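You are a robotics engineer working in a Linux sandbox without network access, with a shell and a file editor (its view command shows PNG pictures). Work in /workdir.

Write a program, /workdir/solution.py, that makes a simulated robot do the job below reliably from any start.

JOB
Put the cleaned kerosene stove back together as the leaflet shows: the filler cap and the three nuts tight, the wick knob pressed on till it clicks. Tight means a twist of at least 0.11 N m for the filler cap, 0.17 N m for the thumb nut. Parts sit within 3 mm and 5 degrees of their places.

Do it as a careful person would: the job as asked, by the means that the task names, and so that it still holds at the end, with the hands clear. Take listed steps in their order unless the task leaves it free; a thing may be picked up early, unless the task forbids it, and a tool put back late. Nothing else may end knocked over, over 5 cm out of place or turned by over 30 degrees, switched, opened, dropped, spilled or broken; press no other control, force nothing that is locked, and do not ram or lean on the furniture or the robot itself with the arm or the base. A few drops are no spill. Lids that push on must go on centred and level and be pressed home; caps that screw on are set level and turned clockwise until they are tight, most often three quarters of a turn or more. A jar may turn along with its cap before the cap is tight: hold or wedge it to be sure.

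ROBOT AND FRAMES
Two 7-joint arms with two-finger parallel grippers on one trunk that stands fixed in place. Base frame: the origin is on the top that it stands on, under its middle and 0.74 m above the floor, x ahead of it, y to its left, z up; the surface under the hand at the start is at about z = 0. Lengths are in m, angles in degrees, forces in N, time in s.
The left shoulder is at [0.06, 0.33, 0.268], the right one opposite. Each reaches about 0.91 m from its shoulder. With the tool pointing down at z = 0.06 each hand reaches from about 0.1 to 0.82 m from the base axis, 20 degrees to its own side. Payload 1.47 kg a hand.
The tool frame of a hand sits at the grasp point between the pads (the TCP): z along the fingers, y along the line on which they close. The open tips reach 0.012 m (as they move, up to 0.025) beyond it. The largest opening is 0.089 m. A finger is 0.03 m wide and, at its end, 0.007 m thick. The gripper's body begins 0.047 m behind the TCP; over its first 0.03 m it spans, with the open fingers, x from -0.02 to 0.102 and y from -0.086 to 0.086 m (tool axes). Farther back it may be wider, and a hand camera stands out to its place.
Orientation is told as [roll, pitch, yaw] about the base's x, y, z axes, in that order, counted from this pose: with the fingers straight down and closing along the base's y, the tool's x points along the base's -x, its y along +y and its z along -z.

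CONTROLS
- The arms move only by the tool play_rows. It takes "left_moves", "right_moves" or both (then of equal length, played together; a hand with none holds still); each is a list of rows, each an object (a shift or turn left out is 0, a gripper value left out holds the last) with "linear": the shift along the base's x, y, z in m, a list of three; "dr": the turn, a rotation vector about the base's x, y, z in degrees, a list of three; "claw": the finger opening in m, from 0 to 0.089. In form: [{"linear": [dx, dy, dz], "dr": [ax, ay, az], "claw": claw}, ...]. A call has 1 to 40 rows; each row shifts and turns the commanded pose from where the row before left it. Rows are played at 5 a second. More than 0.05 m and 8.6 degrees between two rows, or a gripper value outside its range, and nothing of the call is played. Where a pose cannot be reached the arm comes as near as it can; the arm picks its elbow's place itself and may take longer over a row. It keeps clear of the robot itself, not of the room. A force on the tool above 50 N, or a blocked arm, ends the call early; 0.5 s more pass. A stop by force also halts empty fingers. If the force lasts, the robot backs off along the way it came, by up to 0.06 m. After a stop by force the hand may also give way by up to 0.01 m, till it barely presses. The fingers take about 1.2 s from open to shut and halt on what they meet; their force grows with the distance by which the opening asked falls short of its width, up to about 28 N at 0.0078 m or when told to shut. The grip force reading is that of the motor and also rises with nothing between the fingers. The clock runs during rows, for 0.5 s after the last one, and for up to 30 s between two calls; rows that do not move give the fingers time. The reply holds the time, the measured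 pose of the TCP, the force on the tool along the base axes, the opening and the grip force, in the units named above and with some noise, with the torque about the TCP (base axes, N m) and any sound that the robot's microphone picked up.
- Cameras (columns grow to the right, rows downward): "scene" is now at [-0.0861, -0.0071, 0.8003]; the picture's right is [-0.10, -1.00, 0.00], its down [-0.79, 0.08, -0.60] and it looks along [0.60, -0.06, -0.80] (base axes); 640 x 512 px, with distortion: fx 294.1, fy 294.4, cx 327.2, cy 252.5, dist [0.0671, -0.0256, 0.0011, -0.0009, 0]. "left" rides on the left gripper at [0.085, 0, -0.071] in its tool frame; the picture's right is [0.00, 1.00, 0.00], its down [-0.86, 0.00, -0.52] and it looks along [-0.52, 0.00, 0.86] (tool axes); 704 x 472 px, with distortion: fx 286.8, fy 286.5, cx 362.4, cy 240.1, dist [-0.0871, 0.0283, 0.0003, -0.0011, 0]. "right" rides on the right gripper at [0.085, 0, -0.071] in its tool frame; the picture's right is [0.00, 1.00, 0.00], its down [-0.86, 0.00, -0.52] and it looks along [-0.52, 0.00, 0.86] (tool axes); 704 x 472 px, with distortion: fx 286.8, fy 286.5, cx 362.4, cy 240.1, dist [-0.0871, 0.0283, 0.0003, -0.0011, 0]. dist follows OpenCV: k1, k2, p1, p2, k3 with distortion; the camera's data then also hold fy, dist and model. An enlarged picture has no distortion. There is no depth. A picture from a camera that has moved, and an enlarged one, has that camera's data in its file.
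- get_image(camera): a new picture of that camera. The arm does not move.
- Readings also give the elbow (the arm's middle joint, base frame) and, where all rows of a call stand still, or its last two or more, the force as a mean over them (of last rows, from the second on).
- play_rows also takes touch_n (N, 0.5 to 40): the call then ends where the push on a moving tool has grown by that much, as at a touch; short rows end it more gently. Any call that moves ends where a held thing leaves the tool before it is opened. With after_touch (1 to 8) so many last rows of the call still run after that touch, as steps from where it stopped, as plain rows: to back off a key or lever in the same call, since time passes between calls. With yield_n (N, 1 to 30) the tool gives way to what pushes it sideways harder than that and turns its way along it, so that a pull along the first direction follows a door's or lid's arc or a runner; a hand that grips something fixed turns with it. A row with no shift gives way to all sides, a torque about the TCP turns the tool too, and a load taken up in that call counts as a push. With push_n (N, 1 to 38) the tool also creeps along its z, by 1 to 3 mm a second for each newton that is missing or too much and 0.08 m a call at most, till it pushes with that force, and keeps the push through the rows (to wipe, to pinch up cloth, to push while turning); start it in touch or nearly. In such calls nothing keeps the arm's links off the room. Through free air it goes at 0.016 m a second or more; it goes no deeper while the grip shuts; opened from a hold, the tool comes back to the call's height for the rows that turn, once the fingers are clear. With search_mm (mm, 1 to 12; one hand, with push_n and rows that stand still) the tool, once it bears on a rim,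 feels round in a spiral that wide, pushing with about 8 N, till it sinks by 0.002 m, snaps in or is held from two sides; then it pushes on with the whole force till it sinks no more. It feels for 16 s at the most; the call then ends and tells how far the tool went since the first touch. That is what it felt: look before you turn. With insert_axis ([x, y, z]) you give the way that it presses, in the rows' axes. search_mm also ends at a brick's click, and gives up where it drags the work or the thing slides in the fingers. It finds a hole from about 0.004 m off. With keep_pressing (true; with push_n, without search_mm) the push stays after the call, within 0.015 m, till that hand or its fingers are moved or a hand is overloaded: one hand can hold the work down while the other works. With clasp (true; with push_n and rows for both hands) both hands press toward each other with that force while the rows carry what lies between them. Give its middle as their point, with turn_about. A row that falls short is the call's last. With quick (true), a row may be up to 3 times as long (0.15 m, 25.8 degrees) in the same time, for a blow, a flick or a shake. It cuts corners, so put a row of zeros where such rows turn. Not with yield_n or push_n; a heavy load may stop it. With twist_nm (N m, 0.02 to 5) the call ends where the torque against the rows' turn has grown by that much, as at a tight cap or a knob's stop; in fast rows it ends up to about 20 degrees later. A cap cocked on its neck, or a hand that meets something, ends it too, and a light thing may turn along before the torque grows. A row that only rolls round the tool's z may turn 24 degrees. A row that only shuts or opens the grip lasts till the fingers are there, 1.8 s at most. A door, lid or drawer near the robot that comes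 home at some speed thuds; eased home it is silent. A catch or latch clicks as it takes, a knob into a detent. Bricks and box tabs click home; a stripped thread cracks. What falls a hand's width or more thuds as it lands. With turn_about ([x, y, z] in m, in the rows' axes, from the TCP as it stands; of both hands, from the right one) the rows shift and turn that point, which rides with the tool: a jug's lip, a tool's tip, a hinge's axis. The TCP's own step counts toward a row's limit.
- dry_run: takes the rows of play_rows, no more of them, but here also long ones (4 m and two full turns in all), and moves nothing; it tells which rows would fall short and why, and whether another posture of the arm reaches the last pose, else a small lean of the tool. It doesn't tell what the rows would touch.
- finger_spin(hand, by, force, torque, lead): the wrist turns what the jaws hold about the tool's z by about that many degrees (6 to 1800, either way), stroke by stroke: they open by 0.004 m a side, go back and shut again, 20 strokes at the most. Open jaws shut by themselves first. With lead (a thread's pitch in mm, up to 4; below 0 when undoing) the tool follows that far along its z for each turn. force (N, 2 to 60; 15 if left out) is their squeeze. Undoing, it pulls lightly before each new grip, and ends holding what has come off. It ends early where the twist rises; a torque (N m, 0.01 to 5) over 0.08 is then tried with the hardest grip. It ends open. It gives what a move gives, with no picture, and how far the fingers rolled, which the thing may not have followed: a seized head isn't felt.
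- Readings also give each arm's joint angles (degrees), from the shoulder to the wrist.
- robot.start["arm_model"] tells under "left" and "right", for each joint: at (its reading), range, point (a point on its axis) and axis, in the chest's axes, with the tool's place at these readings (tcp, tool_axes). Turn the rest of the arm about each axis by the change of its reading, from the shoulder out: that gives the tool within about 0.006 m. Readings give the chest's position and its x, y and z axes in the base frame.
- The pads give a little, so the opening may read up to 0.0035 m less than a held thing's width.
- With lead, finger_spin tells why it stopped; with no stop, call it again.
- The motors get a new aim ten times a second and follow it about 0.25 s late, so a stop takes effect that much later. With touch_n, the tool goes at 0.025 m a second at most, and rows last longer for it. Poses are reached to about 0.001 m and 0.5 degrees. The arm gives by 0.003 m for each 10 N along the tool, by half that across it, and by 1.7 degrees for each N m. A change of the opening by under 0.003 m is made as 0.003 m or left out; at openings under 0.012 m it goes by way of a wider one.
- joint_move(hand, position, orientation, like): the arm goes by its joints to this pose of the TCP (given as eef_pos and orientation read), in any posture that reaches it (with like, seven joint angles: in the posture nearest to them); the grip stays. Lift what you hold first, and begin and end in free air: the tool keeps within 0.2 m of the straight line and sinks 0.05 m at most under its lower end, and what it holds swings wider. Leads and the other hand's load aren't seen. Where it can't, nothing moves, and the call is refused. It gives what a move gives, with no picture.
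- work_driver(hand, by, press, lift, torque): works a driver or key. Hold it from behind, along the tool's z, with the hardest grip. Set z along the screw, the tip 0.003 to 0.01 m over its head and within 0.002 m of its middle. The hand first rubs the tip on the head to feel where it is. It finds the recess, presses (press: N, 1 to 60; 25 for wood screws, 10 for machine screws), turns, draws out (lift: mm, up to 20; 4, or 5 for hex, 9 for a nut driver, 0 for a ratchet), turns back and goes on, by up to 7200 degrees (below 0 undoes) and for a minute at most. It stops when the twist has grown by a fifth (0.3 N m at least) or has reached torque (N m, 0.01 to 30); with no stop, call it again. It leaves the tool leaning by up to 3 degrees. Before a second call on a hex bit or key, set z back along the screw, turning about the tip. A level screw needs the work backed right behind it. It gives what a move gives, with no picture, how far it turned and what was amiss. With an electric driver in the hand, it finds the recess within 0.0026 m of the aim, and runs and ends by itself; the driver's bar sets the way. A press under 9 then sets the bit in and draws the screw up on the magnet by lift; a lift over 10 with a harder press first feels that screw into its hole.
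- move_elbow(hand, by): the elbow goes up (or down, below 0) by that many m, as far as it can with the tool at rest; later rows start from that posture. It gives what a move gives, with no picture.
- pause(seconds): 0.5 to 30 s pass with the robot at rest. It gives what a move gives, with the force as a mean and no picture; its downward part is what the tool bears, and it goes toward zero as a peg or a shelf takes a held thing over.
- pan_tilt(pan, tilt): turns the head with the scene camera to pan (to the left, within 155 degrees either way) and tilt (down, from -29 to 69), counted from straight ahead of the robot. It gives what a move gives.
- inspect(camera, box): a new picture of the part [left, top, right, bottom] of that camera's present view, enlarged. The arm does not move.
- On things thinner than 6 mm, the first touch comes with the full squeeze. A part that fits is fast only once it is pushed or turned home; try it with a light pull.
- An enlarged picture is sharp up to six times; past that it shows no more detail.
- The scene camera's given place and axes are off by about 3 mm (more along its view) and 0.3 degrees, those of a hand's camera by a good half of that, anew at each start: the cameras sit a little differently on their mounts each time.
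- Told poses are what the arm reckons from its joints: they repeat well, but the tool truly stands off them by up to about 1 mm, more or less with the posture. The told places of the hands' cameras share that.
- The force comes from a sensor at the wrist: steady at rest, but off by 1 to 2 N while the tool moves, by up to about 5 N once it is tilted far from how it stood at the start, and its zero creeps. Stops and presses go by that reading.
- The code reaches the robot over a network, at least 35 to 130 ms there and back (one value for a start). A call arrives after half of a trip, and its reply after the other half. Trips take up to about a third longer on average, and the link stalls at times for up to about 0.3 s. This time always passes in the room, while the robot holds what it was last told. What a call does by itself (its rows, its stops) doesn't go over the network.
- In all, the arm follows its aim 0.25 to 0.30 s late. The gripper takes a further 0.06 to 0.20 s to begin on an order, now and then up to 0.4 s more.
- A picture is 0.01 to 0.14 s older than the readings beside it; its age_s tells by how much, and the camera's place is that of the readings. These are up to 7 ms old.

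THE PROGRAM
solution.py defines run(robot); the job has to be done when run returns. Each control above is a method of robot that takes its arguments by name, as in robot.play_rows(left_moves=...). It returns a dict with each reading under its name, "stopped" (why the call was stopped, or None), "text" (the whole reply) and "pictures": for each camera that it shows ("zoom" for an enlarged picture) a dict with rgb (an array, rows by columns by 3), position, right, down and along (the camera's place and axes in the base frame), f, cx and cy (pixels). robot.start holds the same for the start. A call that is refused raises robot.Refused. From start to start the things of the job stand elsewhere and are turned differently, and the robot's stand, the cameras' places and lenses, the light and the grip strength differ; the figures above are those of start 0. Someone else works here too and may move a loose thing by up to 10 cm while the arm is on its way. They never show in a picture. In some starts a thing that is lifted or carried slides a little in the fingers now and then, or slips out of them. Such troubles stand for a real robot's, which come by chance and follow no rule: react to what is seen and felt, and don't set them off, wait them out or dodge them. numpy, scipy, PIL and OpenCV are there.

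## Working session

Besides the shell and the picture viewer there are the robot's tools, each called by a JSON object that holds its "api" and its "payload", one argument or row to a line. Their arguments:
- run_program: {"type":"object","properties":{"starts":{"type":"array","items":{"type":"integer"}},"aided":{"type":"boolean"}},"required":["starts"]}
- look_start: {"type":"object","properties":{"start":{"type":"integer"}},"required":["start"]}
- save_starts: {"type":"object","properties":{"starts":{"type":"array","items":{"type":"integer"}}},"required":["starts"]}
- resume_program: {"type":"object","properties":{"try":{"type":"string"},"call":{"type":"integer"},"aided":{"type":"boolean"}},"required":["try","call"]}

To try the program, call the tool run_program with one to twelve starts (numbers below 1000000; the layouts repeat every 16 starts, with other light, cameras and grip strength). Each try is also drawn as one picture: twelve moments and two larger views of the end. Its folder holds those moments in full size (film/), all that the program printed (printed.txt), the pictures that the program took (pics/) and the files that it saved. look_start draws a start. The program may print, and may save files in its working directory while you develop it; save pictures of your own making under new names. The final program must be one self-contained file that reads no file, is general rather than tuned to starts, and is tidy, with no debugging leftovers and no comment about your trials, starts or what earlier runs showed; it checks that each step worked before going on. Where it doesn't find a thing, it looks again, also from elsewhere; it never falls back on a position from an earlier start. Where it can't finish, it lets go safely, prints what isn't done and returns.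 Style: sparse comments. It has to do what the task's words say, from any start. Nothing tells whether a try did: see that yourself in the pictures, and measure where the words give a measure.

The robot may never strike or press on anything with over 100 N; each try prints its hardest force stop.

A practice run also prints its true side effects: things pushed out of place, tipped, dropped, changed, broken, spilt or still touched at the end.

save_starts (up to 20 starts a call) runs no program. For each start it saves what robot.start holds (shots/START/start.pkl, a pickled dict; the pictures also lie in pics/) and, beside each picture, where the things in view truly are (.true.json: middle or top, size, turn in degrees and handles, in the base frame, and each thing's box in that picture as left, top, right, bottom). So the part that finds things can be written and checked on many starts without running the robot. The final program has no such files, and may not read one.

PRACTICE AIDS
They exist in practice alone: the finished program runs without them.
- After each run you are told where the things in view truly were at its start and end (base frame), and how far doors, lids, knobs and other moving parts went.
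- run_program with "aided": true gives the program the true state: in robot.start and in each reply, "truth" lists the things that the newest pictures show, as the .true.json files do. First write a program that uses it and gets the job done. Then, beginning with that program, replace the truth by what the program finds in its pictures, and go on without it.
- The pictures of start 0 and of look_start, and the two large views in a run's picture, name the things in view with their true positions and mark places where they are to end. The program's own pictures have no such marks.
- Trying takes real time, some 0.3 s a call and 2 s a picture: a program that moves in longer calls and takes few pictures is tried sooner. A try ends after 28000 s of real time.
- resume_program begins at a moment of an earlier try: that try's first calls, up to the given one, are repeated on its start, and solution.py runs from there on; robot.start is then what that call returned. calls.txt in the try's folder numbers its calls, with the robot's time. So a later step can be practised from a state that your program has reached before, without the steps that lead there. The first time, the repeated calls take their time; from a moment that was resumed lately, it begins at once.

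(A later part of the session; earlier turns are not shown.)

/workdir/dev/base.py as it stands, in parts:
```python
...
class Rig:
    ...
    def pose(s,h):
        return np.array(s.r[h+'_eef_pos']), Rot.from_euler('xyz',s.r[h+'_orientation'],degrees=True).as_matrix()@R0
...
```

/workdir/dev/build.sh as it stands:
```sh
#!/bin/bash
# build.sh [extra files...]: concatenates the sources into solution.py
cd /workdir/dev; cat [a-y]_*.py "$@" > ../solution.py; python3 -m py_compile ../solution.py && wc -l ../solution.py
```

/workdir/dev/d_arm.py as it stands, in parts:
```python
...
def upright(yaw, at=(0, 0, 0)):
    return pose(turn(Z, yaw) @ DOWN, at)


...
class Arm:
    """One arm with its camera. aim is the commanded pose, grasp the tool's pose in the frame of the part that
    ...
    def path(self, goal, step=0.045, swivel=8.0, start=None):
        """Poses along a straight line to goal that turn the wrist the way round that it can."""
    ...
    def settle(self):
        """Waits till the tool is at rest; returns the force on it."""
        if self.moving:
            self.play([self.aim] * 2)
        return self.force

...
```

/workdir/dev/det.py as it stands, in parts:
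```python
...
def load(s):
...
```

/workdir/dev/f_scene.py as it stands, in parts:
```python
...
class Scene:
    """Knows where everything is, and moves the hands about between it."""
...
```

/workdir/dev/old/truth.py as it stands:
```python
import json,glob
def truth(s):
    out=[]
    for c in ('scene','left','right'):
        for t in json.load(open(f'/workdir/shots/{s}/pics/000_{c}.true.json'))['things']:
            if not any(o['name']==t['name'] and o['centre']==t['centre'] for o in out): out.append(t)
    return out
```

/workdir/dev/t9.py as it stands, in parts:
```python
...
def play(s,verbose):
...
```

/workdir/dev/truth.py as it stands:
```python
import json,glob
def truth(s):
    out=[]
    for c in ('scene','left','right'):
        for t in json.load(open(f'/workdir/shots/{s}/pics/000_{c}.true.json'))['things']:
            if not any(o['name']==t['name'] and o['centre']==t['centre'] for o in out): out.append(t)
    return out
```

```bash
cd /workdir/dev; cat > pp.sh <<'E'
#!/bin/bash
# pp.sh RUN from to : compact print of a run's log between two '==' markers
f=$(ls -d /workdir/runs/$1* | tail -1)/printed.txt
awk -v a="== $2 " -v b="== $3 " 'index($0,a)==1{p=1} index($0,b)==1{p=0} p&&NF' $f | grep -v "^ *off" | sed -e "s/stopped in row \([0-9]*\) ([a-z]* hand): the force on the tool changed.*/TOUCH\1/" -e "s/stopped in row \([0-9]*\) ([a-z]* hand): the \(twist\|torque\).*/TWIST\1/" -e "s/'touch_n': /t/" -e 's/np.float64//g' -e 's/, / /g' -e 's/  */ /g' -e 's/ sway \[[-0. ]*\]//' -e 's/ T \[[^]]* \([^ ]*\)\]/ Tz\1/' -e 's/\(\.[0-9][0-9][0-9][0-9]\)[0-9]*/\1/g' -e 's/\(w [0-9.]*\) [0-9.]*/\1/' | cut -c1-170
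E
cat > sm.sh <<'E'
#!/bin/bash
for d in /workdir/runs/$1*; do echo -n "${d##*start}: "; grep -E "^==|^[a-z ]*: |short [-0-9]|^END" $d/printed.txt | sed 's/   short /s/; s/\(s-\?[0-9]*\.[0-9]\)[0-9]*/\1/; s/^== \([0-9]*\) .*/|\1/; s/^[a-z ]*: //' | cut -c1-40 | tr '\n' ' '; echo; done
E
chmod +x sm.sh; ./pp.sh 017_start38 1 2 | head -32; echo; ./pp.sh 017_start36 10 11 | grep "#" | head -12; grep -E "study|REPORT" ../runs/017_start38/printed.txt
```

```text
== 1 filler cap t None
 #111 l n9 [582.2 155.7 148.9] [-0.4 -0.2 76.6] F [3.7 -1.9 24.8] Tz0.03 w 0.0764 stops so far: 1 the hardest at 50 N
 #112 l n3 [581.8 156.2 148.7] [-0.6 -0.4 76.7] F [0.6 -0.3 42.9] Tz-0.1 w 0.0764 stops so far: 1 the hardest at 50 N
filler cap: the hand fell short of its goal
 #113 l n3 [585.7 153.4 160.6] [-1.0 -0.9 76.4] F [4.6 -2.8 18.5] Tz0.04 w 0.0796 stopped in row 2 (left hand): the force on the tool passed its limit at 60 stops so far:
filler cap: the hand was stopped on its way
 #114 l n3 [581.3 156.6 148.6] [-0.7 -0.1 76.7] F [0.6 -0.4 43.7] Tz-0.09 w 0.0764 stops so far: 2 the hardest at 60 N
 #115 l n3 [585.9 153.1 160.8] [-1.1 -0.5 76.5] F [4.9 -2.9 18.5] Tz0.03 w 0.0796 stopped in row 2 (left hand): the force on the tool passed its limit at 62 stops so far:
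filler cap: the hand was stopped on its way
 #116 l n3 [587.4 151.7 161.7] [-1.2 -0.3 76.1] F [5.3 -3.1 18.2] Tz0.04 w 0.0796 stopped in row 2 (left hand): the force on the tool passed its limit at 50 stops so far:
filler cap: the hand was stopped on its way
 #117 l n3 [581.2 157.0 148.6] [-0.7 -0.1 76.9] F [0.5 -0.1 44.5] Tz-0.19 w 0.0764 stops so far: 4 the hardest at 62 N
 #118 l n3 [585.3 153.8 160.7] [-1.0 -0.7 76.6] F [4.6 -3.2 18.3] Tz0.0 w 0.0796 stopped in row 2 (left hand): the force on the tool passed its limit at 64 stops so far: 
filler cap: the hand was stopped on its way
 #119 l n3 [587.7 151.8 161.9] [-1.1 -0.8 76.6] F [4.9 -3.1 18.4] Tz0.04 w 0.0796 stopped in row 2 (left hand): the force on the tool passed its limit at 50 stops so far:
filler cap: the hand was stopped on its way
Traceback (most recent call last):
 File "solution.py" line 1509 in run
 job.install(job.parts[k])
 ~~~~~~~~~~~^^^^^^^^^^^^^^
 File "solution.py" line 1385 in install
 raise GiveUp(f"the {part.name} failed six times")
<run_path>.GiveUp: the filler cap failed six times
END ['filler cap' 'wick ring' 'wick guide' 'inner flame tube' 'outer flame tube' 'chimney' 'spacer post' 'spacer post' 'spacer post' 'top plate' 'thumb nut' 'thumb nut' '

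 #441 r n22 [419.9 -480.7 329.9] [-0.1 -35.0 81.2] F [0.6 0.8 0.9] Tz0.05 w 0.0887 
 #442 l n10 [461.9 379.2 106.2] [0.3 0.0 -127.1] F [-0.1 0.0 -0.6] Tz0.0 w 0.0137 
 #444 l n4 [461.7 379.3 87.0] [0.1 -0.2 -127.0] F [0.1 0.0 -0.7] Tz-0.01 w 0.0137 
 #445 l n9 {t4} [461.4 379.4 53.9] [0.1 -0.2 -127.0] F [0.1 0.2 -0.7] Tz-0.01 w 0.0137 
 #446 l n1 [461.4 379.3 53.9] [-0.2 0.2 -127.0] F [0.3 0.1 -0.6] Tz0.0 w 0.0047 
 #447 l n3 {t18} [462.0 379.2 65.9] [-0.3 -0.1 -127.0] F [-0.1 0.0 -4.0] Tz0.0 w 0.0047 
 #448 l n3 [461.0 379.4 99.1] [-0.3 -0.1 -127.0] F [0.0 -0.1 -3.9] Tz-0.02 w 0.0047 
 #449 l n6 [461.3 379.9 233.7] [-0.3 -0.1 -127.0] F [0.1 0.0 -3.9] Tz0.0 w 0.0047 
 #450 l n18 [489.1 121.5 241.3] [-0.4 -0.1 111.9] F [-0.6 6.1 -2.4] Tz0.18 w 0.0047 
 #451 l n3 [489.2 121.5 241.3] [-0.4 -0.1 111.8] F [-0.7 9.3 -1.5] Tz0.26 w 0.0047 
 #452 l n3 [489.2 121.4 241.5] [-0.4 -0.1 111.7] F [-1.3 12.4 -0.5] Tz0.32 w 0.0047 
 #453 l n3 [488.9 119.7 241.1] [-0.5 0.1 111.8] F [-1.7 13.3 0.6] Tz0.33 w 0.0047 
REPORT wick knob: [ 1 -2  0] t13/0; filler cap: [-1  0 -1] t3/0; wick ring: [ 0 -2 -3] t0/0; wick guide: [-1 -1 -1] t0/0; inner flame tube: [-1 -1 -4] t0/0; outer flame tube: [-1 -2 -1] t0/0; chimney: [-1 -1  0] t0/0; spacer post: [-1 -3  0] t0/0; spacer post: [-1 -3  0] t0/0; spacer post: [ 0 -3  0] t0/0; top plate: [-1  1  0] t0/0; thumb nut: [ 0 -1 -1] t0/0; thumb nut: [-1 -2 -1] t3/0; thumb nut: [-1 -2 -1] t3/0
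   study [0.678 0.412 0.017] 13 -> [0.677 0.414 0.017] 0.0 0.62
REPORT wick knob: [-1  0 -2] t0/0
```

View /workdir/runs/017_start38/film.png

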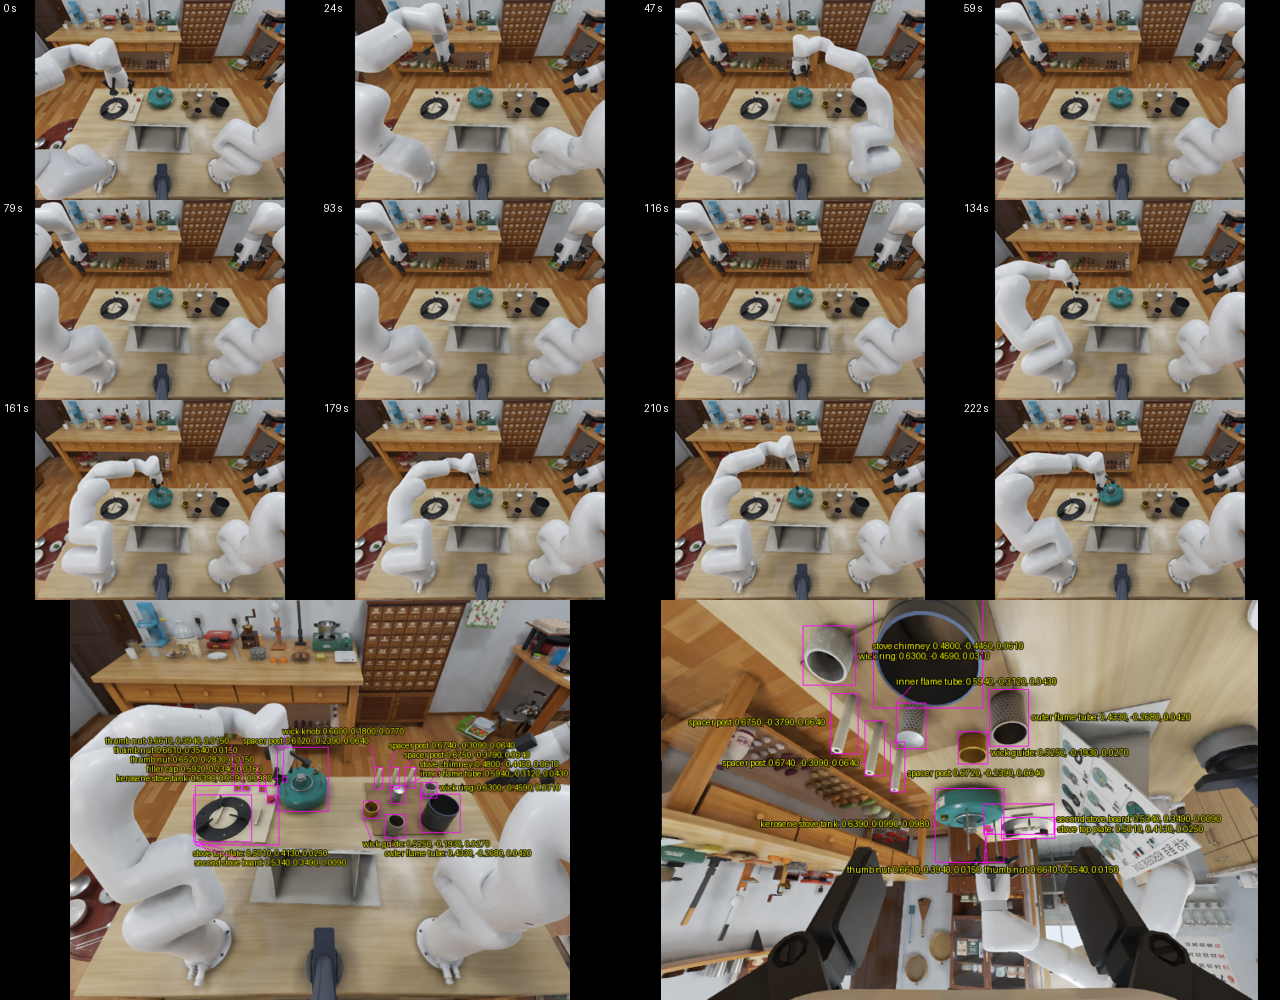

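```bash
cd /workdir/dev; for s in 35 41 43; do echo "--- $s"; ./pp.sh 017_start$s 10 11 | grep -E "fit PLATE|entered|load|study|short|top plate|examine" | head -16 | cut -c1-130; done; ./pp.sh 017_start43 10 11 | grep "#" | sed -n 3,40p | cut -c1-110; grep -A12 "== 10" ../runs/017_start35/printed.txt | grep -o "F \[.*w [0-9.]*" | head -12
```

```text
--- 35
== 10 top plate t None
 study [0.469 0.424 0.03 ] 5 -> [0.468 0.424 0.031] 4.8 0.82
 fit PLATE [527] d [-0.064 -0.133 0.433] r [-0.244 -0.084 0.138] sup [0.84]
 fit PLATE [536 537] d [ 1.479 -2.628 -9.684] r [-7.007 -5.28 0.027] sup [0.82 0.82]
 fit PLATE [541 542] d [-0.364 -0.101 -2.881] r [-1.029 -1.429 -0.17 ] sup [0.66 0.63]
 fit PLATE [546 547] d [ 0.775 -0.412 -2.059] r [-1.799 -0.808 -2.09 ] sup [0.6 0.74]
 fit PLATE [551 552] d [ 0.375 -0.579 -0.13 ] r [-0.885 -0.365 2.244] sup [0.85 0.82]
 entered -0.7762 [-0.236 0.748 15.931]
 entered 0.1237 [ 0.778 2.419 15.132]
top plate: it would not go on
 fit PLATE [565 566] d [ 0.128 0.317 -2.348] r [ 2.142 -1.234 -0.048] sup [0.84 0.8]
 fit PLATE [570 571] d [ 0.063 -0.119 -0.097] r [ 0.156 -0.11 -0.005] sup [0.85 0.8]
 entered -0.6228 [ 0.427 -0.581 15.825]
 entered -0.1228 [ 0.713 0.748 15.223]
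top plate: it would not go on
 fit PLATE [581 582] d [-0.099 0.447 -0.08 ] r [ 0.271 -0.176 0.323] sup [0.83 0.81]
--- 41
== 10 top plate t None
 fit PLATE [530] d [ 1.15 -0.716 1.15 ] r [ 0. 0. -0.202] sup [0.85]
 fit PLATE [539 540] d [ 0.63 -1.625 -5.791] r [-3.79 -0.88 0.194] sup [0.58 0.43]
 fit PLATE [544 545] d [ 0.006 -1.326 -4. ] r [-4.578 -1.321 0.008] sup [0.85 0.86]
 fit PLATE [549 550] d [ 0.545 -0.117 -3.346] r [-1.998 -0.63 0.017] sup [0.78 0.82]
 fit PLATE [554 555] d [-0.118 -1.814 -2.871] r [-1.5 -0.333 -0.308] sup [0.38 0.85]
 entered 0.5479 [ 0.184 0.406 14.675]
 entered 1.8479 [ 0.497 1.005 13.082]
top plate: it would not go on
 fit PLATE [566 567] d [0.233 0.577 1.798] r [-0.426 -0.381 -0.232] sup [0.69 0.52]
 entered -1.3343 [ 0.076 0.619 16.668]
 entered -0.4343 [ 0.701 1.295 15.371]
top plate: it would not go on
 fit PLATE [577 578] d [-0.319 -0.368 -4.185] r [-0.798 0.029 0.179] sup [0.42 0.85]
 fit PLATE [582 583] d [ 0.31 0.241 -0.58 ] r [-0.658 -0.091 0.053] sup [0.44 0.83]
 entered 2.1997 [-0.074 0.48 12.999]
--- 43
== 10 top plate t None
 fit PLATE [588] d [-0.379 -0.008 0.425] r [-0. 0. -0.242] sup [0.77]
 fit PLATE [597 598] d [-3.035 1.626 -5.982] r [-1.238 7.404 -0.033] sup [0.37 0.81]
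 fit PLATE [602 603] d [ 2.29 -1.602 -4.204] r [-0.533 2.376 -0.595] sup [0.4 0.74]
 fit PLATE [607 608] d [-3.301 0.229 -4.413] r [-0.371 2.34 0.868] sup [0.66 0.79]
 fit PLATE [612 613] d [-0.493 0.049 -0.176] r [-0.229 1.31 0.028] sup [0.77 0.81]
 entered -0.7434 [-0.442 0.072 15.713]
 entered 4.7565 [ 0.449 -0.587 9.683]
 load [0.1 0.2 1.1] height 10.2434
 load [-0.1 0.4 0.6] height 10.3434
 load [-0.4 0.6 1. ] height 10.3434
 short 10.3434
 fit PLATE [630 631] d [-0.594 1.761 2.522] r [ 0.146 -0.157 -0.001] sup [0.42 0.69]
 examine [ 0.284 -1.836 2.522] 0.2 0.5409 0.4399
REPORT top plate: [0 1 0] t0/0
 #589 l n4 [493.6 301.3 86.9] [0.2 -0.3 -119.7] F [0.8 -0.5 -0.1] Tz-0.01 w 0.014 
 #590 l n9 {t4} [493.8 300.8 53.4] [0.2 -0.3 -119.7] F [0.4 -0.3 0.2] Tz-0.02 w 0.014 
 #591 l n1 [494.1 300.8 53.7] [0.1 -0.2 -119.8] F [0.5 -0.4 0.3] Tz-0.04 w 0.0047 
 #592 l n3 {t18} [493.5 301.2 65.4] [-0.1 -0.3 -119.8] F [0.9 -0.5 -3.2] Tz-0.01 w 0.0047 
 #593 l n3 [493.8 300.9 98.6] [-0.1 -0.3 -119.8] F [0.6 -0.4 -2.6] Tz-0.01 w 0.0047 
 #594 l n6 [493.9 301.2 249.0] [-0.1 -0.3 -119.8] F [0.7 -0.2 -2.9] Tz-0.02 w 0.0047 
 #595 l n11 [579.4 12.2 242.0] [0.3 0.6 -171.8] F [1.8 -0.7 -0.7] Tz-0.09 w 0.0047 
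 #599 l n4 [579.7 4.5 238.8] [-0.2 6.8 -164.2] F [0.9 -0.4 -3.0] Tz0.0 w 0.0047 
 #600 l n2 [579.7 4.3 238.9] [-0.1 6.8 -164.3] F [0.7 -0.3 -2.9] Tz-0.01 w 0.0047 
 #604 l n3 [577.3 8.7 240.5] [0.0 9.3 -169.5] F [0.8 -0.2 -3.2] Tz0.01 w 0.0047 
 #605 l n2 [577.3 8.6 240.8] [0.0 9.3 -169.5] F [0.7 -0.2 -3.0] Tz0.01 w 0.0047 
 #609 l n3 [574.9 15.5 242.7] [0.2 11.8 -175.2] F [0.6 -0.1 -2.8] Tz0.0 w 0.0047 
 #610 l n2 [575.1 15.4 242.4] [0.2 11.8 -175.2] F [1.0 -0.3 -2.9] Tz0.01 w 0.0047 
 #614 l n2 [575.2 9.9 242.2] [0.1 13.0 -170.4] F [1.2 -0.4 -3.4] Tz0.01 w 0.0047 
 #615 l n2 [574.8 10.2 242.0] [0.1 13.0 -170.4] F [0.9 -0.1 -3.0] Tz0.0 w 0.0047 
 #616 l n4 [575.8 10.1 227.7] [0.1 13.4 -170.4] F [1.0 -0.1 -1.6] Tz0.01 w 0.0047 
 #617 l n7 {t4} [575.2 10.0 225.4] [0.1 13.5 -170.4] F [0.9 0.0 -1.4] Tz-0.02 w 0.0047 TOUCH5
 #618 l n2 [575.2 10.1 225.5] [0.1 13.4 -170.4] F [0.4 0.2 -1.9] Tz0.01 w 0.0047 
 #619 l n5 {'push_n': 6 'insert_axis': [0 0 -1] 'search_mm': 4} [576.0 12.5 219.8] [3.9 12.8 -170.2] F [0.6 1.
 #620 l n2 [576.0 12.4 220.0] [3.7 12.8 -170.2] F [1.0 0.1 -1.9] Tz0.0 w 0.0047 
 #621 l n7 {t3} [575.9 12.5 220.0] [3.7 12.8 -170.2] F [0.4 0.8 -2.0] Tz-0.02 w 0.0047 TOUCH3
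 #622 l n2 [576.0 12.4 220.1] [3.7 12.8 -170.2] F [0.8 0.3 -2.4] Tz-0.02 w 0.0047 
 #623 l n7 {t4} [575.9 12.5 220.0] [3.7 12.8 -170.2] F [0.6 0.6 -1.5] Tz-0.01 w 0.0047 TOUCH3
 #624 l n2 [576.0 12.4 220.1] [3.7 12.8 -170.2] F [0.5 0.5 -2.0] Tz-0.02 w 0.0047 
 #625 l n7 {t5} [576.0 12.5 220.1] [3.7 12.8 -170.2] F [0.7 0.5 -1.9] Tz-0.01 w 0.0047 TOUCH3
 #626 l n2 [576.0 12.4 220.1] [3.7 12.8 -170.2] F [0.6 0.4 -2.1] Tz-0.02 w 0.0047 
 #627 l n1 [576.0 12.4 220.1] [3.7 12.8 -170.2] F [0.8 -0.1 0.2] Tz-0.01 w 0.013 
 #628 l n2 {t18} [575.8 12.1 229.7] [3.7 12.8 -170.2] F [0.6 0.3 0.1] Tz-0.02 w 0.013 
 #629 l n2 [575.9 12.2 229.5] [3.7 12.8 -170.2] F [0.6 0.0 0.1] Tz-0.01 w 0.013 
F [-0.8, 0.9, 0.6] T [-0.13, -0.07, -0.1] w 0.0888
F [-0.1, 0.3, 0.0] T [-0.06, 0.01, -0.01] w 0.0888
F [0.1, 0.5, -0.1] T [-0.08, 0.03, -0.01] w 0.0888
F [0.2, 0.6, -0.2] T [-0.08, 0.04, -0.01] w 0.0888
F [0.3, 0.2, 0.0] T [-0.04, 0.05, -0.02] w 0.0141
F [-0.1, 0.3, 0.2] T [-0.04, 0.01, -0.01] w 0.0141
F [0.2, 0.5, 0.2] T [-0.08, 0.04, -0.01] w 0.0141
F [0.2, 0.7, 0.5] T [-0.06, 0.07, -0.07] w 0.0048
F [0.0, 0.2, -3.1] T [-0.12, -0.13, -0.02] w 0.0048
F [0.1, 0.4, -2.7] T [-0.14, -0.1, 0.0] w 0.0048
```

```bash
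cd /workdir/dev; grep -h -o "heard: .*" ../runs/017*/printed.txt | sort | uniq -c; ./pp.sh 017_start43 11 12 | grep -vE "TRUE (kero|filler)|fit " | sed -n '9,34p' | cut -c1-120; echo ...;  ./pp.sh 017_start43 11 12 | grep -E "twist_nm|TRUE thumb" | tail -8| cut -c1-200; grep -h "twist_nm.*stopped" ../runs/017*/printed.txt | sed 's/.*} //; s/stopped in row \([0-9]*\).*/R\1/' | cut -c1-150
```

```text
      7 heard: snap
 #641 l n5 [672.0 288.9 203.8] [0.0 0.0 179.2] F [0.9 -0.4 -0.4] Tz-0.01 w 0.0248 
 #642 l n8 [574.3 87.7 235.1] [0.1 -0.2 -150.5] F [0.6 -0.3 -0.5] Tz-0.02 w 0.0248 
 #646 l n1 [576.7 88.7 235.0] [0.1 -0.2 -152.0] F [1.0 0.2 -0.6] Tz-0.01 w 0.0248 
 #647 l n2 [576.5 88.7 234.9] [0.1 -0.2 -152.0] F [0.9 0.0 -0.4] Tz-0.01 w 0.0248 
 #648 l n4 [576.9 88.7 219.8] [0.1 -0.2 -152.0] F [0.7 -0.4 -0.4] Tz-0.01 w 0.0248 
 #649 l n7 {t4} [576.6 88.6 212.6] [0.0 -0.2 -152.0] F [1.1 -0.3 0.5] Tz-0.02 w 0.0248 TOUCH7
 #650 l n2 [576.6 88.6 212.6] [0.0 -0.2 -152.0] F [1.1 -0.7 0.0] Tz-0.02 w 0.0248 
 entered 4.5850 [ 0.264 -0.096 6.416]
 load [ 0.2 -0.7 0.4] height 6.4149
 #651 l n5 {t3} [576.6 88.6 212.6] [0.0 -0.2 -152.0] F [1.4 -0.2 0.5] Tz-0.02 w 0.0248 TOUCH3
 short 6.4149
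 TRUE thumb nut [0.577 0.088 0.189] 119.0 0 [0.182 0.196]
 stroke 90 [ 43.752 -76.078 182.416]
 #653 l n19 {'twist_nm': 0.22} [576.4 88.4 212.3] [-0.3 0.1 118.4] F [-2.5 0.4 5.7] Tz0.01 w 0.0248 
 TRUE thumb nut [0.577 0.088 0.189] 29.0 0 [0.182 0.196]
 #655 l n2 [576.4 88.4 212.3] [-0.3 0.1 118.4] F [-2.8 0.4 5.9] Tz0.01 w 0.0248 
 #656 l n3 [576.4 88.4 212.3] [-0.4 0.2 118.4] F [1.2 -2.8 2.5] Tz-0.02 w 0.0248 
 #657 l n3 [576.3 88.4 212.3] [-0.4 0.2 118.4] F [1.6 -3.4 0.7] Tz-0.02 w 0.0248 
 #658 l n3 [576.3 88.4 212.3] [-0.5 0.2 118.4] F [1.1 -1.3 -1.9] Tz-0.03 w 0.0248 
 #659 l n1 [577.0 87.6 212.4] [-0.5 0.2 117.9] F [1.1 -0.5 -0.2] Tz-0.01 w 0.0338 
 #660 l n4 {t18} [577.0 88.1 228.7] [-0.5 0.2 117.9] F [0.7 -0.2 0.1] Tz-0.02 w 0.0338 
 #661 l n18 [577.0 89.1 238.1] [-0.3 0.2 -121.9] F [1.0 -0.4 -0.1] Tz-0.01 w 0.0338 
 #663 l n4 [576.9 89.3 219.7] [-0.1 -0.2 -121.9] F [0.8 -0.3 0.1] Tz-0.01 w 0.0338 
 #664 l n3 {t4} [576.8 89.5 208.3] [-0.1 -0.2 -121.9] F [0.9 -0.1 0.3] Tz0.0 w 0.0338 
 #665 l n2 [576.7 89.5 208.6] [-0.1 -0.2 -121.9] F [0.9 -0.5 0.3] Tz0.0 w 0.0338 
 #667 l n3 [576.6 89.5 208.5] [0.4 0.0 -122.4] F [0.8 -0.1 0.1] Tz-0.01 w 0.0338 
...
 #729 l n3 {'twist_nm': 0.22} [575.8 87.9 207.3] [-0.2 0.1 27.6] F [-4.9 0.8 5.9] Tz0.01 w 0.0248 
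 TRUE thumb nut [0.577 0.088 0.184] 149.0 0 [0.177 0.191]
 #735 l n40 {'twist_nm': 0.22} [576.1 88.0 208.8] [-0.1 0.3 43.0] F [-2.1 -1.5 4.5] Tz0.01 w 0.0248 
 #736 l n3 {'twist_nm': 0.22} [576.1 88.2 208.8] [0.0 0.3 28.0] F [-2.6 -0.3 4.7] Tz0.02 w 0.0248 
 TRUE thumb nut [0.577 0.088 0.183] -61.0 0 [0.176 0.19]
 #743 l n40 {'twist_nm': 0.22} [577.0 89.1 208.2] [-0.1 0.1 43.1] F [-0.3 -0.1 4.8] Tz0.16 w 0.0238 
 #744 l n3 {'twist_nm': 0.22} [577.2 89.0 208.1] [0.0 0.2 28.4] F [1.1 -1.3 1.3] Tz-0.01 w 0.0241 TWIST3
 TRUE thumb nut [0.577 0.088 0.183] 103.0 0 [0.176 0.19]
[531.0, 14.4, 93.5] [0.2, -0.1, -128.5] F [-1.3, 0.3, 0.4] T [-0.02, -0.08, -0.17] w 0.0307 28.1 R8
[632.1, 52.1, 92.5] [-0.2, 0.0, 136.9] F [-0.8, 0.4, 0.7] T [-0.02, -0.17, -0.15] w 0.0307 27.8 R24
[457.0, 27.0, 92.1] [0.1, -0.1, 25.2] F [-0.5, 0.4, 0.2] T [0.0, 0.03, -0.13] w 0.0307 27.8 R12
[591.5, 57.9, 92.8] [-0.1, 0.3, 170.5] F [1.9, -0.3, 0.4] T [0.03, -0.01, -0.18] w 0.0308 28.1 R16
[438.4, 130.3, 92.5] [0.2, -0.1, 24.9] F [-0.6, 1.0, 0.1] T [-0.06, 0.03, -0.05] w 0.0308 27.7 R13
[547.3, 8.1, 93.3] [-0.1, 0.2, 51.7] F [0.6, -0.2, 0.1] T [0.09, 0.06, -0.16] w 0.031 27.6 R5
[577.2, 89.0, 208.1] [0.0, 0.2, 28.4] F [1.1, -1.3, 1.3] T [0.16, 0.14, -0.01] w 0.0241 27.3 R3
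```

```bash
cd /workdir/dev; grep -c leant ../runs/017*/printed.txt; grep -n "leant" ../runs/017*/printed.txt | sed 's/.*start//' | cut -c1-100; ls ../runs/017_start32/film; tail -3 ../runs/017_start32/calls.txt | cut -c1-200; python3 - <<'E'
import cv2,glob,numpy as np
fs=sorted(glob.glob('/workdir/runs/017_start32/film/*'))
ims=[cv2.imread(f) for f in fs]; print([i.shape for i in ims])
cv2.imwrite('/workdir/pics/a.png',np.hstack([ims[-3][:512,:640],ims[-4][:512,:640]]))
E
```

```text
../runs/017_start32/printed.txt:9
../runs/017_start33/printed.txt:0
../runs/017_start35/printed.txt:0
../runs/017_start36/printed.txt:0
../runs/017_start38/printed.txt:0
../runs/017_start41/printed.txt:0
../runs/017_start43/printed.txt:3
../runs/017_start44/printed.txt:0
32/printed.txt:300:  #252 r n19  [645.1, -514.5, 142.9] [0.1, -0.4, 77.3] F [0.7, 0.1, 0.2] T [0.0, 
32/printed.txt:301:  #254 r n14  [706.1, -475.8, 142.7] [0.1, 0.1, 167.2] F [0.3, 0.0, 0.2] T [0.01,
32/printed.txt:303:  #256 r n14  [666.9, -415.9, 143.1] [-0.1, 0.0, -102.5] F [0.6, 0.0, 0.0] T [0.0
32/printed.txt:311:  #266 r n14  [704.9, -476.5, 142.8] [0.1, 0.0, 167.4] F [0.4, -0.3, 0.0] T [0.05
32/printed.txt:312:  #268 r n14  [666.2, -416.5, 142.9] [0.1, 0.1, -102.8] F [0.5, -0.1, 0.1] T [0.0
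32/printed.txt:319:  #277 r n14  [705.1, -476.0, 143.3] [0.2, 0.0, 167.5] F [0.4, -0.2, 0.1] T [0.04
32/printed.txt:320:  #279 r n14  [666.3, -415.6, 142.6] [0.0, -0.1, -102.9] F [0.5, -0.4, 0.3] T [0.
32/printed.txt:329:  #290 r n14  [705.3, -476.8, 142.7] [0.1, -0.1, 167.4] F [0.4, -0.4, 0.1] T [0.0
32/printed.txt:330:  #292 r n14  [667.0, -416.0, 142.3] [0.0, -0.1, -103.0] F [0.5, 0.0, 0.3] T [0.0
43/printed.txt:44:  #52 l n7 {'touch_n': 4} [705.0, 428.7, 37.4] [0.4, -11.3, -175.9] F [0.6, -0.2, 
43/printed.txt:45:  #53 l n1  [705.1, 428.5, 37.6] [0.4, -11.3, -175.9] F [0.5, -0.4, -0.4] T [0.05,
43/printed.txt:46:  #54 l n3 {'touch_n': 18} [705.7, 428.9, 49.8] [0.4, -11.3, -175.9] F [-0.2, -0.5
00_0s.png
01_41s.png
02_79s.png
03_105s.png
04_161s.png
05_201s.png
06_290s.png
07_326s.png
08_380s.png
09_452s.png
10_584s.png
11_622s.png
314 618.0 s inspect
315 621.5 s play_rows
316 621.5 s inspect
[(400, 640, 3), (400, 640, 3), (400, 640, 3), (400, 640, 3), (400, 640, 3), (400, 640, 3), (400, 640, 3), (400, 640, 3), (400, 640, 3), (400, 640, 3), (400, 640, 3), (400, 640, 3)]
```

View /workdir/pics/a.png

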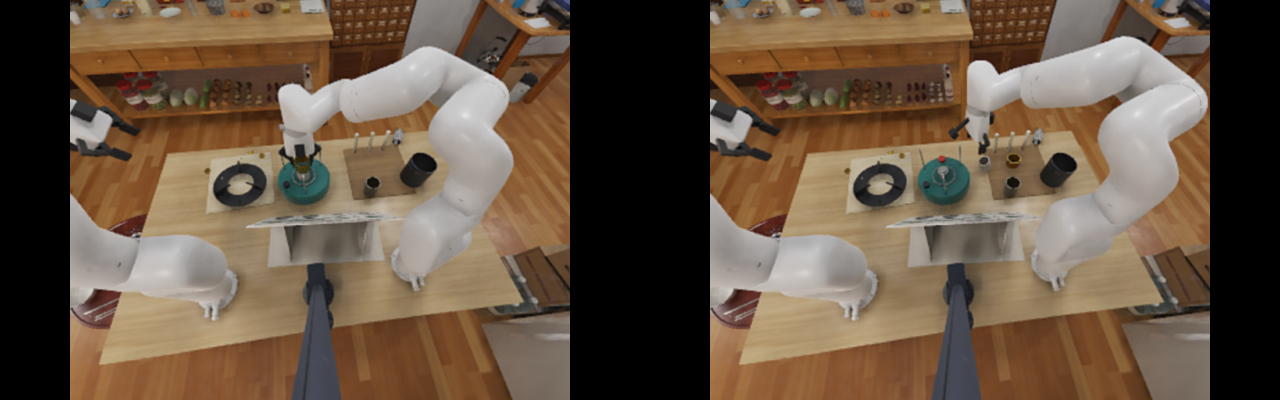

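```bash
cd /workdir/dev; grep -h "leant" ../runs/017_start43/printed.txt ../runs/017_start32/printed.txt | sed 's/.*  the/the/' ; grep REPORT ../runs/017_start43/printed.txt | head -2 | cut -c1-200; python3 - <<'E'
import cv2,glob,numpy as np,pickle
a=cv2.imread('/workdir/runs/017_start32/film/11_622s.png')
cv2.imwrite('/workdir/pics/a.png',cv2.resize(a[60:330,200:560],None,fx=2.5,fy=2.5,interpolation=cv2.INTER_CUBIC))
s=pickle.load(open('/workdir/shots/0/start.pkl','rb'))
np.set_printoptions(precision=3,suppress=True)
for k,v in s['arm_model']['right'].items(): print(k,np.array(v).tolist())
from truth import truth
for n in range(16):
    print(n,[(t['centre'][:2],t['yaw']) for t in truth(n) if 'leaflet' in t['name']],end='; ')
print(); print([t for t in truth(4) if 'leaflet' in t['name']])
E
```

```text
the left upper arm leant on something, up to 5 N
the left upper arm leant on something, up to 4 N
the left upper arm leant on something, up to 6 N
the right upper arm leant on something, up to 5 N
the right upper arm leant on something, up to 16 N
the right upper arm leant on something, up to 13 N
the right upper arm leant on something, up to 17 N
the right upper arm leant on something, up to 16 N
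the right upper arm leant on something, up to 13 N
the right upper arm leant on something, up to 11 N
the right upper arm leant on something, up to 4 N
the right upper arm leant on something, up to 4 N
REPORT wick knob: [0 1 0] t25/31; filler cap: [ 0  1 -1] t20/21; wick ring: [ 0  3 -2] t18/17; wick guide: [-2  4  0] t0/0; inner flame tube: [ 0  4 -4] t0/0; outer flame tube: [-1  3  0] t0/0; chimne
REPORT wick knob: [1 2 0] t0/0
at [57.47, -23.63, -19.43, 114.44, -7.71, 87.96, -140.2]
range [[-175.0, 175.0], [-116.0, 118.0], [-175.0, 175.0], [-3.0, 181.0], [-175.0, 175.0], [-95.0, 178.0], [-175.0, 175.0]]
point [[0.06, -0.33, 0.0], [0.06, -0.33, 0.0], [-0.0031, -0.429, 0.2685], [0.036, -0.4001, 0.2883], [0.3075, -0.1871, 0.3531], [0.3075, -0.1871, 0.3531], [0.366, -0.1385, 0.2561]]
axis [[0.0, 0.0, 1.0], [-0.8431, 0.5377, 0.0], [-0.2155, -0.3379, 0.9162], [-0.6312, 0.7641, 0.1333], [0.7675, 0.6401, -0.035], [-0.6405, 0.7679, -0.0008], [0.0011, -0.0002, -1.0]]
slides [False, False, False, False, False, False, False]
tcp [0.3661, -0.1385, 0.1063]
tool_axes [[-1.0, -0.0005, -0.0011], [-0.0005, 1.0, -0.0002], [0.0011, -0.0002, -1.0]]
0 [([0.187, -0.044], 85.0)]; 1 [([0.202, 0.034], 86.0)]; 2 [([0.241, 0.152], 90.0)]; 3 []; 4 [([0.216, 0.024], 84.0)]; 5 [([0.177, 0.031], 91.0)]; 6 [([0.259, 0.028], 88.0)]; 7 [([0.228, 0.16], 90.0)]; 8 [([0.188, -0.02], 94.0)]; 9 []; 10 []; 11 [([0.229, 0.026], 94.0)]; 12 []; 13 []; 14 [([0.229, -0.106], 90.0)]; 15 [([0.234, 0.025], 80.0)]; 
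[{'name': 'stove leaflet', 'centre': [0.216, 0.024, 0.133], 'size': [0.42, 0.193, 0.265], 'yaw': 84.0, 'tilt': 0, 'foot_top_z': [0.0, 0.265], 'box': [224, 307, 425, 396]}]
```

View /workdir/pics/a.png

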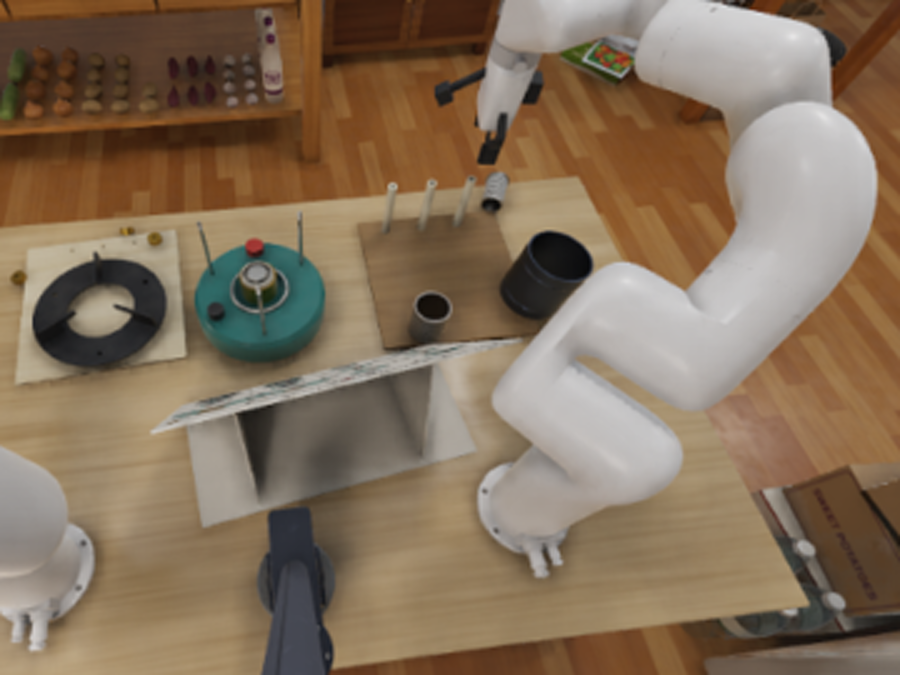

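```bash
cd /workdir/dev; cat > zexp.py <<'E'


def run(robot):
    job = Scene(robot)
    def note(arm, tag, r=None):
        r2 = robot.get_image(camera='scene')
        L = [(t['centre'][:2], t['yaw'], t['tilt']) for t in r2.get('truth') or [] if 'leaflet' in t['name']]
        print(arm.name[0], tag, (arm.pose[:3, 3] * 1e3).round().astype(int).tolist(), arm.joints[:4], L, TEXT[-1:] )
        TEXT.clear()
    TEXT = []
    _read = Arm.read
    def read(self, reply):
        TEXT.extend(re.findall(r'(upper arm|forearm|elbow)[a-z ]*leant[^0-9]*([0-9]+)', reply['text']))
        return _read(self, reply)
    Arm.read = read
    for arm in job.arms:
        s = arm.side
        note(arm, 'start')
        for x, y, z in ((0.5, 0.33, 0.33), (0.5, 0.5, 0.3), (0.42, 0.6, 0.2), (0.62, 0.56, 0.2), (0.7, 0.54, 0.16), (0.72, 0.54, 0.1)):
            arm.play(arm.path(upright(180, (x, y * s, z)), 0.03)); arm.settle()
            note(arm, 'go')
        arm.read(robot.move_elbow(hand=arm.name, by=0.1)); note(arm, 'up')
        arm.aim = arm.pose
        for x, y, z in ((0.7, 0.45, 0.17), (0.7, 0.3, 0.17), (0.72, 0.2, 0.22), (0.55, 0.1, 0.25)):
            arm.play(arm.path(upright(180, (x, y * s, z)), 0.03)); arm.settle()
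            note(arm, 'go')
        arm.read(robot.move_elbow(hand=arm.name, by=0.1)); note(arm, 'up')
        arm.aim = arm.pose
        arm.play(arm.path(upright(180, (0.45, 0.4 * s, 0.35)), 0.03)); arm.settle(); note(arm, 'back')
    print('\n' * 900)
E
./build.sh zexp.py
```

```text
1415 ../solution.py
```

{"api": "run_program", "payload": {
  "starts": [48,59],
  "aided": true
}}

```text
start 48: the program ran to its end; ended at 79 s after 76 calls; force stops 0; side effects: none; picture: runs/018_start48/film.png
truly, at the start (base frame, m): kerosene stove tank middle [0.447, 0.013, 0.094], turned 91.0 degrees; wick ring middle [0.516, -0.176, 0.029], turned -52.0 degrees; wick guide middle [0.517, -0.307, 0.027], turned -169.0 degrees; inner flame tube middle [0.656, -0.465, 0.021], turned 67.0 degrees; outer flame tube middle [0.368, -0.262, 0.042], turned -98.0 degrees; stove chimney middle [0.416, -0.467, 0.06], turned 104.0 degrees; stove top plate middle [0.468, 0.286, 0.035], turned 94.0 degrees; spacer post middle [0.596, -0.376, 0.064], turned 90.0 degrees; spacer post middle [0.596, -0.306, 0.064], turned 90.0 degrees; spacer post middle [0.596, -0.236, 0.064], turned 90.0 degrees; filler cap middle [0.607, 0.15, 0.013], turned 114.0 degrees; wick knob middle [0.633, 0.396, 0.017], turned 152.0 degrees; thumb nut middle [0.651, 0.254, 0.011], turned -132.0 degrees; thumb nut middle [0.562, 0.436, 0.009], turned 122.0 degrees; thumb nut middle [0.62, 0.2, 0.015], turned 91.0 degrees; stove leaflet middle [0.187, -0.044, 0.133], turned 85.0 degrees
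truly, at the end (base frame, m): kerosene stove tank middle [0.447, 0.013, 0.094], turned 91.0 degrees; wick ring middle [0.516, -0.176, 0.029], turned -52.0 degrees; wick guide middle [0.517, -0.307, 0.027], turned -169.0 degrees; inner flame tube middle [0.656, -0.465, 0.021], turned 67.0 degrees; outer flame tube middle [0.368, -0.262, 0.042], turned -98.0 degrees; stove chimney middle [0.416, -0.467, 0.06], turned 104.0 degrees; stove top plate middle [0.468, 0.286, 0.035], turned 94.0 degrees; spacer post middle [0.596, -0.376, 0.064], turned 90.0 degrees; spacer post middle [0.596, -0.306, 0.064], turned 90.0 degrees; spacer post middle [0.596, -0.236, 0.064], turned 90.0 degrees; filler cap middle [0.607, 0.15, 0.013], turned 114.0 degrees; wick knob middle [0.633, 0.396, 0.017], turned 152.0 degrees; thumb nut middle [0.651, 0.254, 0.011], turned -132.0 degrees; thumb nut middle [0.562, 0.436, 0.009], turned 122.0 degrees; thumb nut middle [0.62, 0.2, 0.015], turned 91.0 degrees; first stove board middle [0.481, -0.32, 0.019], turned 90.0 degrees
l start [356, 163, 347] [61.6, -29.9, -23.9, 122.5] [([0.187, -0.044], 85.0, 0)] []
l go [501, 331, 329] [22.3, -8.1, -20.7, 108.6] [] []
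l go [501, 501, 299] [11.7, -1.5, -32.6, 106.8] [] []
l go [421, 601, 199] [3.7, -2.1, -40.3, 123.7] [] []
l go [621, 561, 198] [3.6, 32.3, -35.0, 83.5] [] []
l go [701, 542, 158] [-2.3, 49.9, -29.6, 59.7] [] []
l go [720, 540, 100] [-3.6, 57.2, -27.6, 55.9] [] []
l up [720, 540, 100] [-7.3, 55.7, -19.8, 56.3] [] []
l go [700, 450, 170] [2.8, 41.1, -20.8, 70.2] [] []
l go [700, 300, 170] [15.1, 38.1, -18.2, 74.7] [] []
l go [720, 200, 220] [18.9, 46.6, -15.7, 51.6] [] []
l go [550, 100, 250] [37.5, 13.4, -13.8, 97.0] [] []
l up [550, 100, 250] [37.5, 13.4, -13.8, 97.0] [] []
l back [450, 400, 350] [26.3, -18.8, -30.1, 113.1] [] []
r start [343, -613, 340] [6.5, -21.8, -42.1, 113.8] [] []
r go [500, -330, 331] [57.9, -13.1, -51.6, 108.1] [] []
r go [500, -500, 302] [57.2, -6.5, -74.9, 106.5] [] []
r go [420, -600, 201] [48.6, -15.8, -80.9, 123.3] [] []
r go [620, -560, 200] [117.5, -41.4, -121.6, 82.3] [] []
r go [700, -540, 161] [136.7, -56.1, -129.1, 58.6] [] []
r go [721, -540, 100] [140.4, -63.9, -131.1, 53.6] [] []
r up [721, -540, 101] [157.0, -55.1, -169.6, 55.7] [] []
r go [699, -450, 170] [147.5, -44.3, -144.8, 69.7] [] []
r go [700, -300, 170] [156.4, -43.6, -139.3, 73.6] [] []
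r go [720, -200, 220] [171.4, -52.1, -136.1, 50.6] [] []
r go [550, -100, 250] [156.5, -21.6, -122.3, 96.6] [] []
r up [550, -100, 250] [164.4, -17.9, -132.8, 96.9] [] []
r back [450, -400, 350] [132.9, 18.9, -149.4, 113.1] [] []

start 59: the program ran to its end; ended at 78 s after 76 calls; force stops 0; side effects: none; picture: runs/018_start59/film.png
truly, at the start (base frame, m): kerosene stove tank middle [0.631, 0.019, 0.094], turned -82.0 degrees; wick ring middle [0.627, -0.408, 0.029], turned 0.0 degrees; wick guide middle [0.592, -0.187, 0.027], turned 85.0 degrees; inner flame tube middle [0.628, -0.322, 0.043], turned 179.0 degrees; outer flame tube middle [0.419, -0.218, 0.042], turned -159.0 degrees; stove chimney middle [0.445, -0.395, 0.059], turned -18.0 degrees; stove top plate middle [0.52, 0.345, 0.035], turned 90.0 degrees; spacer post middle [0.68, -0.312, 0.064], turned 98.0 degrees; spacer post middle [0.67, -0.243, 0.064], turned 98.0 degrees; spacer post middle [0.66, -0.174, 0.064], turned 98.0 degrees; filler cap middle [0.546, 0.2, 0.013], turned 151.0 degrees; wick knob middle [0.7, 0.428, 0.014], turned 121.0 degrees; thumb nut middle [0.672, 0.289, 0.015], turned 90.0 degrees; thumb nut middle [0.536, 0.488, 0.009], turned 167.0 degrees; thumb nut middle [0.629, 0.489, 0.009], turned -69.0 degrees; stove leaflet middle [0.229, 0.026, 0.133], turned 94.0 degrees
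truly, at the end (base frame, m): kerosene stove tank middle [0.631, 0.019, 0.094], turned -82.0 degrees; wick ring middle [0.627, -0.408, 0.029], turned 0.0 degrees; wick guide middle [0.592, -0.187, 0.027], turned 85.0 degrees; inner flame tube middle [0.628, -0.322, 0.043], turned 179.0 degrees; outer flame tube middle [0.419, -0.218, 0.042], turned -159.0 degrees; stove chimney middle [0.445, -0.395, 0.059], turned -18.0 degrees; stove top plate middle [0.52, 0.345, 0.035], turned 90.0 degrees; spacer post middle [0.68, -0.312, 0.064], turned 98.0 degrees; spacer post middle [0.67, -0.243, 0.064], turned 98.0 degrees; spacer post middle [0.66, -0.174, 0.064], turned 98.0 degrees; filler cap middle [0.546, 0.2, 0.013], turned 151.0 degrees; wick knob middle [0.7, 0.428, 0.014], turned 121.0 degrees; thumb nut middle [0.672, 0.289, 0.015], turned 90.0 degrees; thumb nut middle [0.536, 0.488, 0.009], turned 167.0 degrees; thumb nut middle [0.629, 0.489, 0.009], turned -69.0 degrees; second stove board middle [0.55, 0.345, 0.009], turned 90.0 degrees
l start [429, 172, 270] [39.1, -15.0, -14.4, 124.9] [([0.229, 0.026], 94.0, 0)] []
l go [500, 331, 330] [11.5, -7.8, -10.7, 108.5] [] []
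l go [500, 501, 300] [1.5, -1.5, -22.3, 106.6] [] []
l go [421, 601, 200] [-6.3, -2.0, -30.3, 123.7] [] []
l go [621, 561, 200] [-3.4, 30.1, -25.0, 83.6] [] []
l go [701, 541, 161] [-6.5, 48.1, -21.1, 59.8] [] []
l go [721, 541, 101] [-7.8, 56.2, -19.5, 55.3] [] []
l up [721, 541, 101] [-17.5, 54.7, -0.2, 55.6] [] []
l go [700, 451, 169] [-11.1, 39.5, 0.5, 70.6] [] []
l go [700, 300, 169] [0.8, 36.9, 2.6, 75.0] [] []
l go [720, 200, 218] [9.2, 45.6, 3.6, 52.3] [] []
l go [549, 101, 249] [18.0, 12.9, 7.9, 97.6] [] []
l up [549, 101, 249] [18.0, 12.9, 7.9, 97.6] [] []
l back [450, 399, 350] [1.6, -16.3, -9.7, 113.5] [] []
r start [365, -589, 336] [-50.4, -15.4, 8.8, 114.9] [] []
r go [501, -329, 329] [-14.2, -7.8, 13.2, 108.6] [] []
r go [501, -498, 299] [-22.5, -1.5, 1.5, 107.0] [] []
r go [422, -599, 199] [-29.5, -1.8, -7.1, 124.0] [] []
r go [620, -561, 200] [-23.4, 28.1, 1.4, 83.6] [] []
r go [700, -541, 159] [-19.2, 46.6, 1.8, 60.1] [] []
r go [720, -540, 100] [-18.5, 54.8, 1.7, 55.6] [] []
r up [720, -540, 100] [-18.5, 54.8, 1.7, 55.6] [] []
r go [700, -450, 170] [-12.3, 39.5, 2.6, 70.5] [] []
r go [700, -300, 170] [-0.5, 36.9, 4.6, 74.7] [] []
r go [719, -200, 220] [8.4, 45.8, 5.5, 51.8] [] []
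r go [550, -100, 250] [16.3, 13.1, 9.9, 97.1] [] []
r up [550, -100, 250] [16.3, 13.1, 9.9, 97.1] [] []
r back [450, -400, 350] [-0.4, -15.9, -8.2, 113.1] [] []
```

```bash
cd /workdir/runs; grep -h . 018_start48/printed.txt | grep "^r"; grep -h . 018_start59/printed.txt | grep "^l"
```

```text
r start [343, -613, 340] [6.5, -21.8, -42.1, 113.8] [] []
r go [500, -330, 331] [57.9, -13.1, -51.6, 108.1] [] []
r go [500, -500, 302] [57.2, -6.5, -74.9, 106.5] [] []
r go [420, -600, 201] [48.6, -15.8, -80.9, 123.3] [] []
r go [620, -560, 200] [117.5, -41.4, -121.6, 82.3] [] []
r go [700, -540, 161] [136.7, -56.1, -129.1, 58.6] [] []
r go [721, -540, 100] [140.4, -63.9, -131.1, 53.6] [] []
r up [721, -540, 101] [157.0, -55.1, -169.6, 55.7] [] []
r go [699, -450, 170] [147.5, -44.3, -144.8, 69.7] [] []
r go [700, -300, 170] [156.4, -43.6, -139.3, 73.6] [] []
r go [720, -200, 220] [171.4, -52.1, -136.1, 50.6] [] []
r go [550, -100, 250] [156.5, -21.6, -122.3, 96.6] [] []
r up [550, -100, 250] [164.4, -17.9, -132.8, 96.9] [] []
r back [450, -400, 350] [132.9, 18.9, -149.4, 113.1] [] []
l start [429, 172, 270] [39.1, -15.0, -14.4, 124.9] [([0.229, 0.026], 94.0, 0)] []
l go [500, 331, 330] [11.5, -7.8, -10.7, 108.5] [] []
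l go [500, 501, 300] [1.5, -1.5, -22.3, 106.6] [] []
l go [421, 601, 200] [-6.3, -2.0, -30.3, 123.7] [] []
l go [621, 561, 200] [-3.4, 30.1, -25.0, 83.6] [] []
l go [701, 541, 161] [-6.5, 48.1, -21.1, 59.8] [] []
l go [721, 541, 101] [-7.8, 56.2, -19.5, 55.3] [] []
l up [721, 541, 101] [-17.5, 54.7, -0.2, 55.6] [] []
l go [700, 451, 169] [-11.1, 39.5, 0.5, 70.6] [] []
l go [700, 300, 169] [0.8, 36.9, 2.6, 75.0] [] []
l go [720, 200, 218] [9.2, 45.6, 3.6, 52.3] [] []
l go [549, 101, 249] [18.0, 12.9, 7.9, 97.6] [] []
l up [549, 101, 249] [18.0, 12.9, 7.9, 97.6] [] []
l back [450, 399, 350] [1.6, -16.3, -9.7, 113.5] [] []
```

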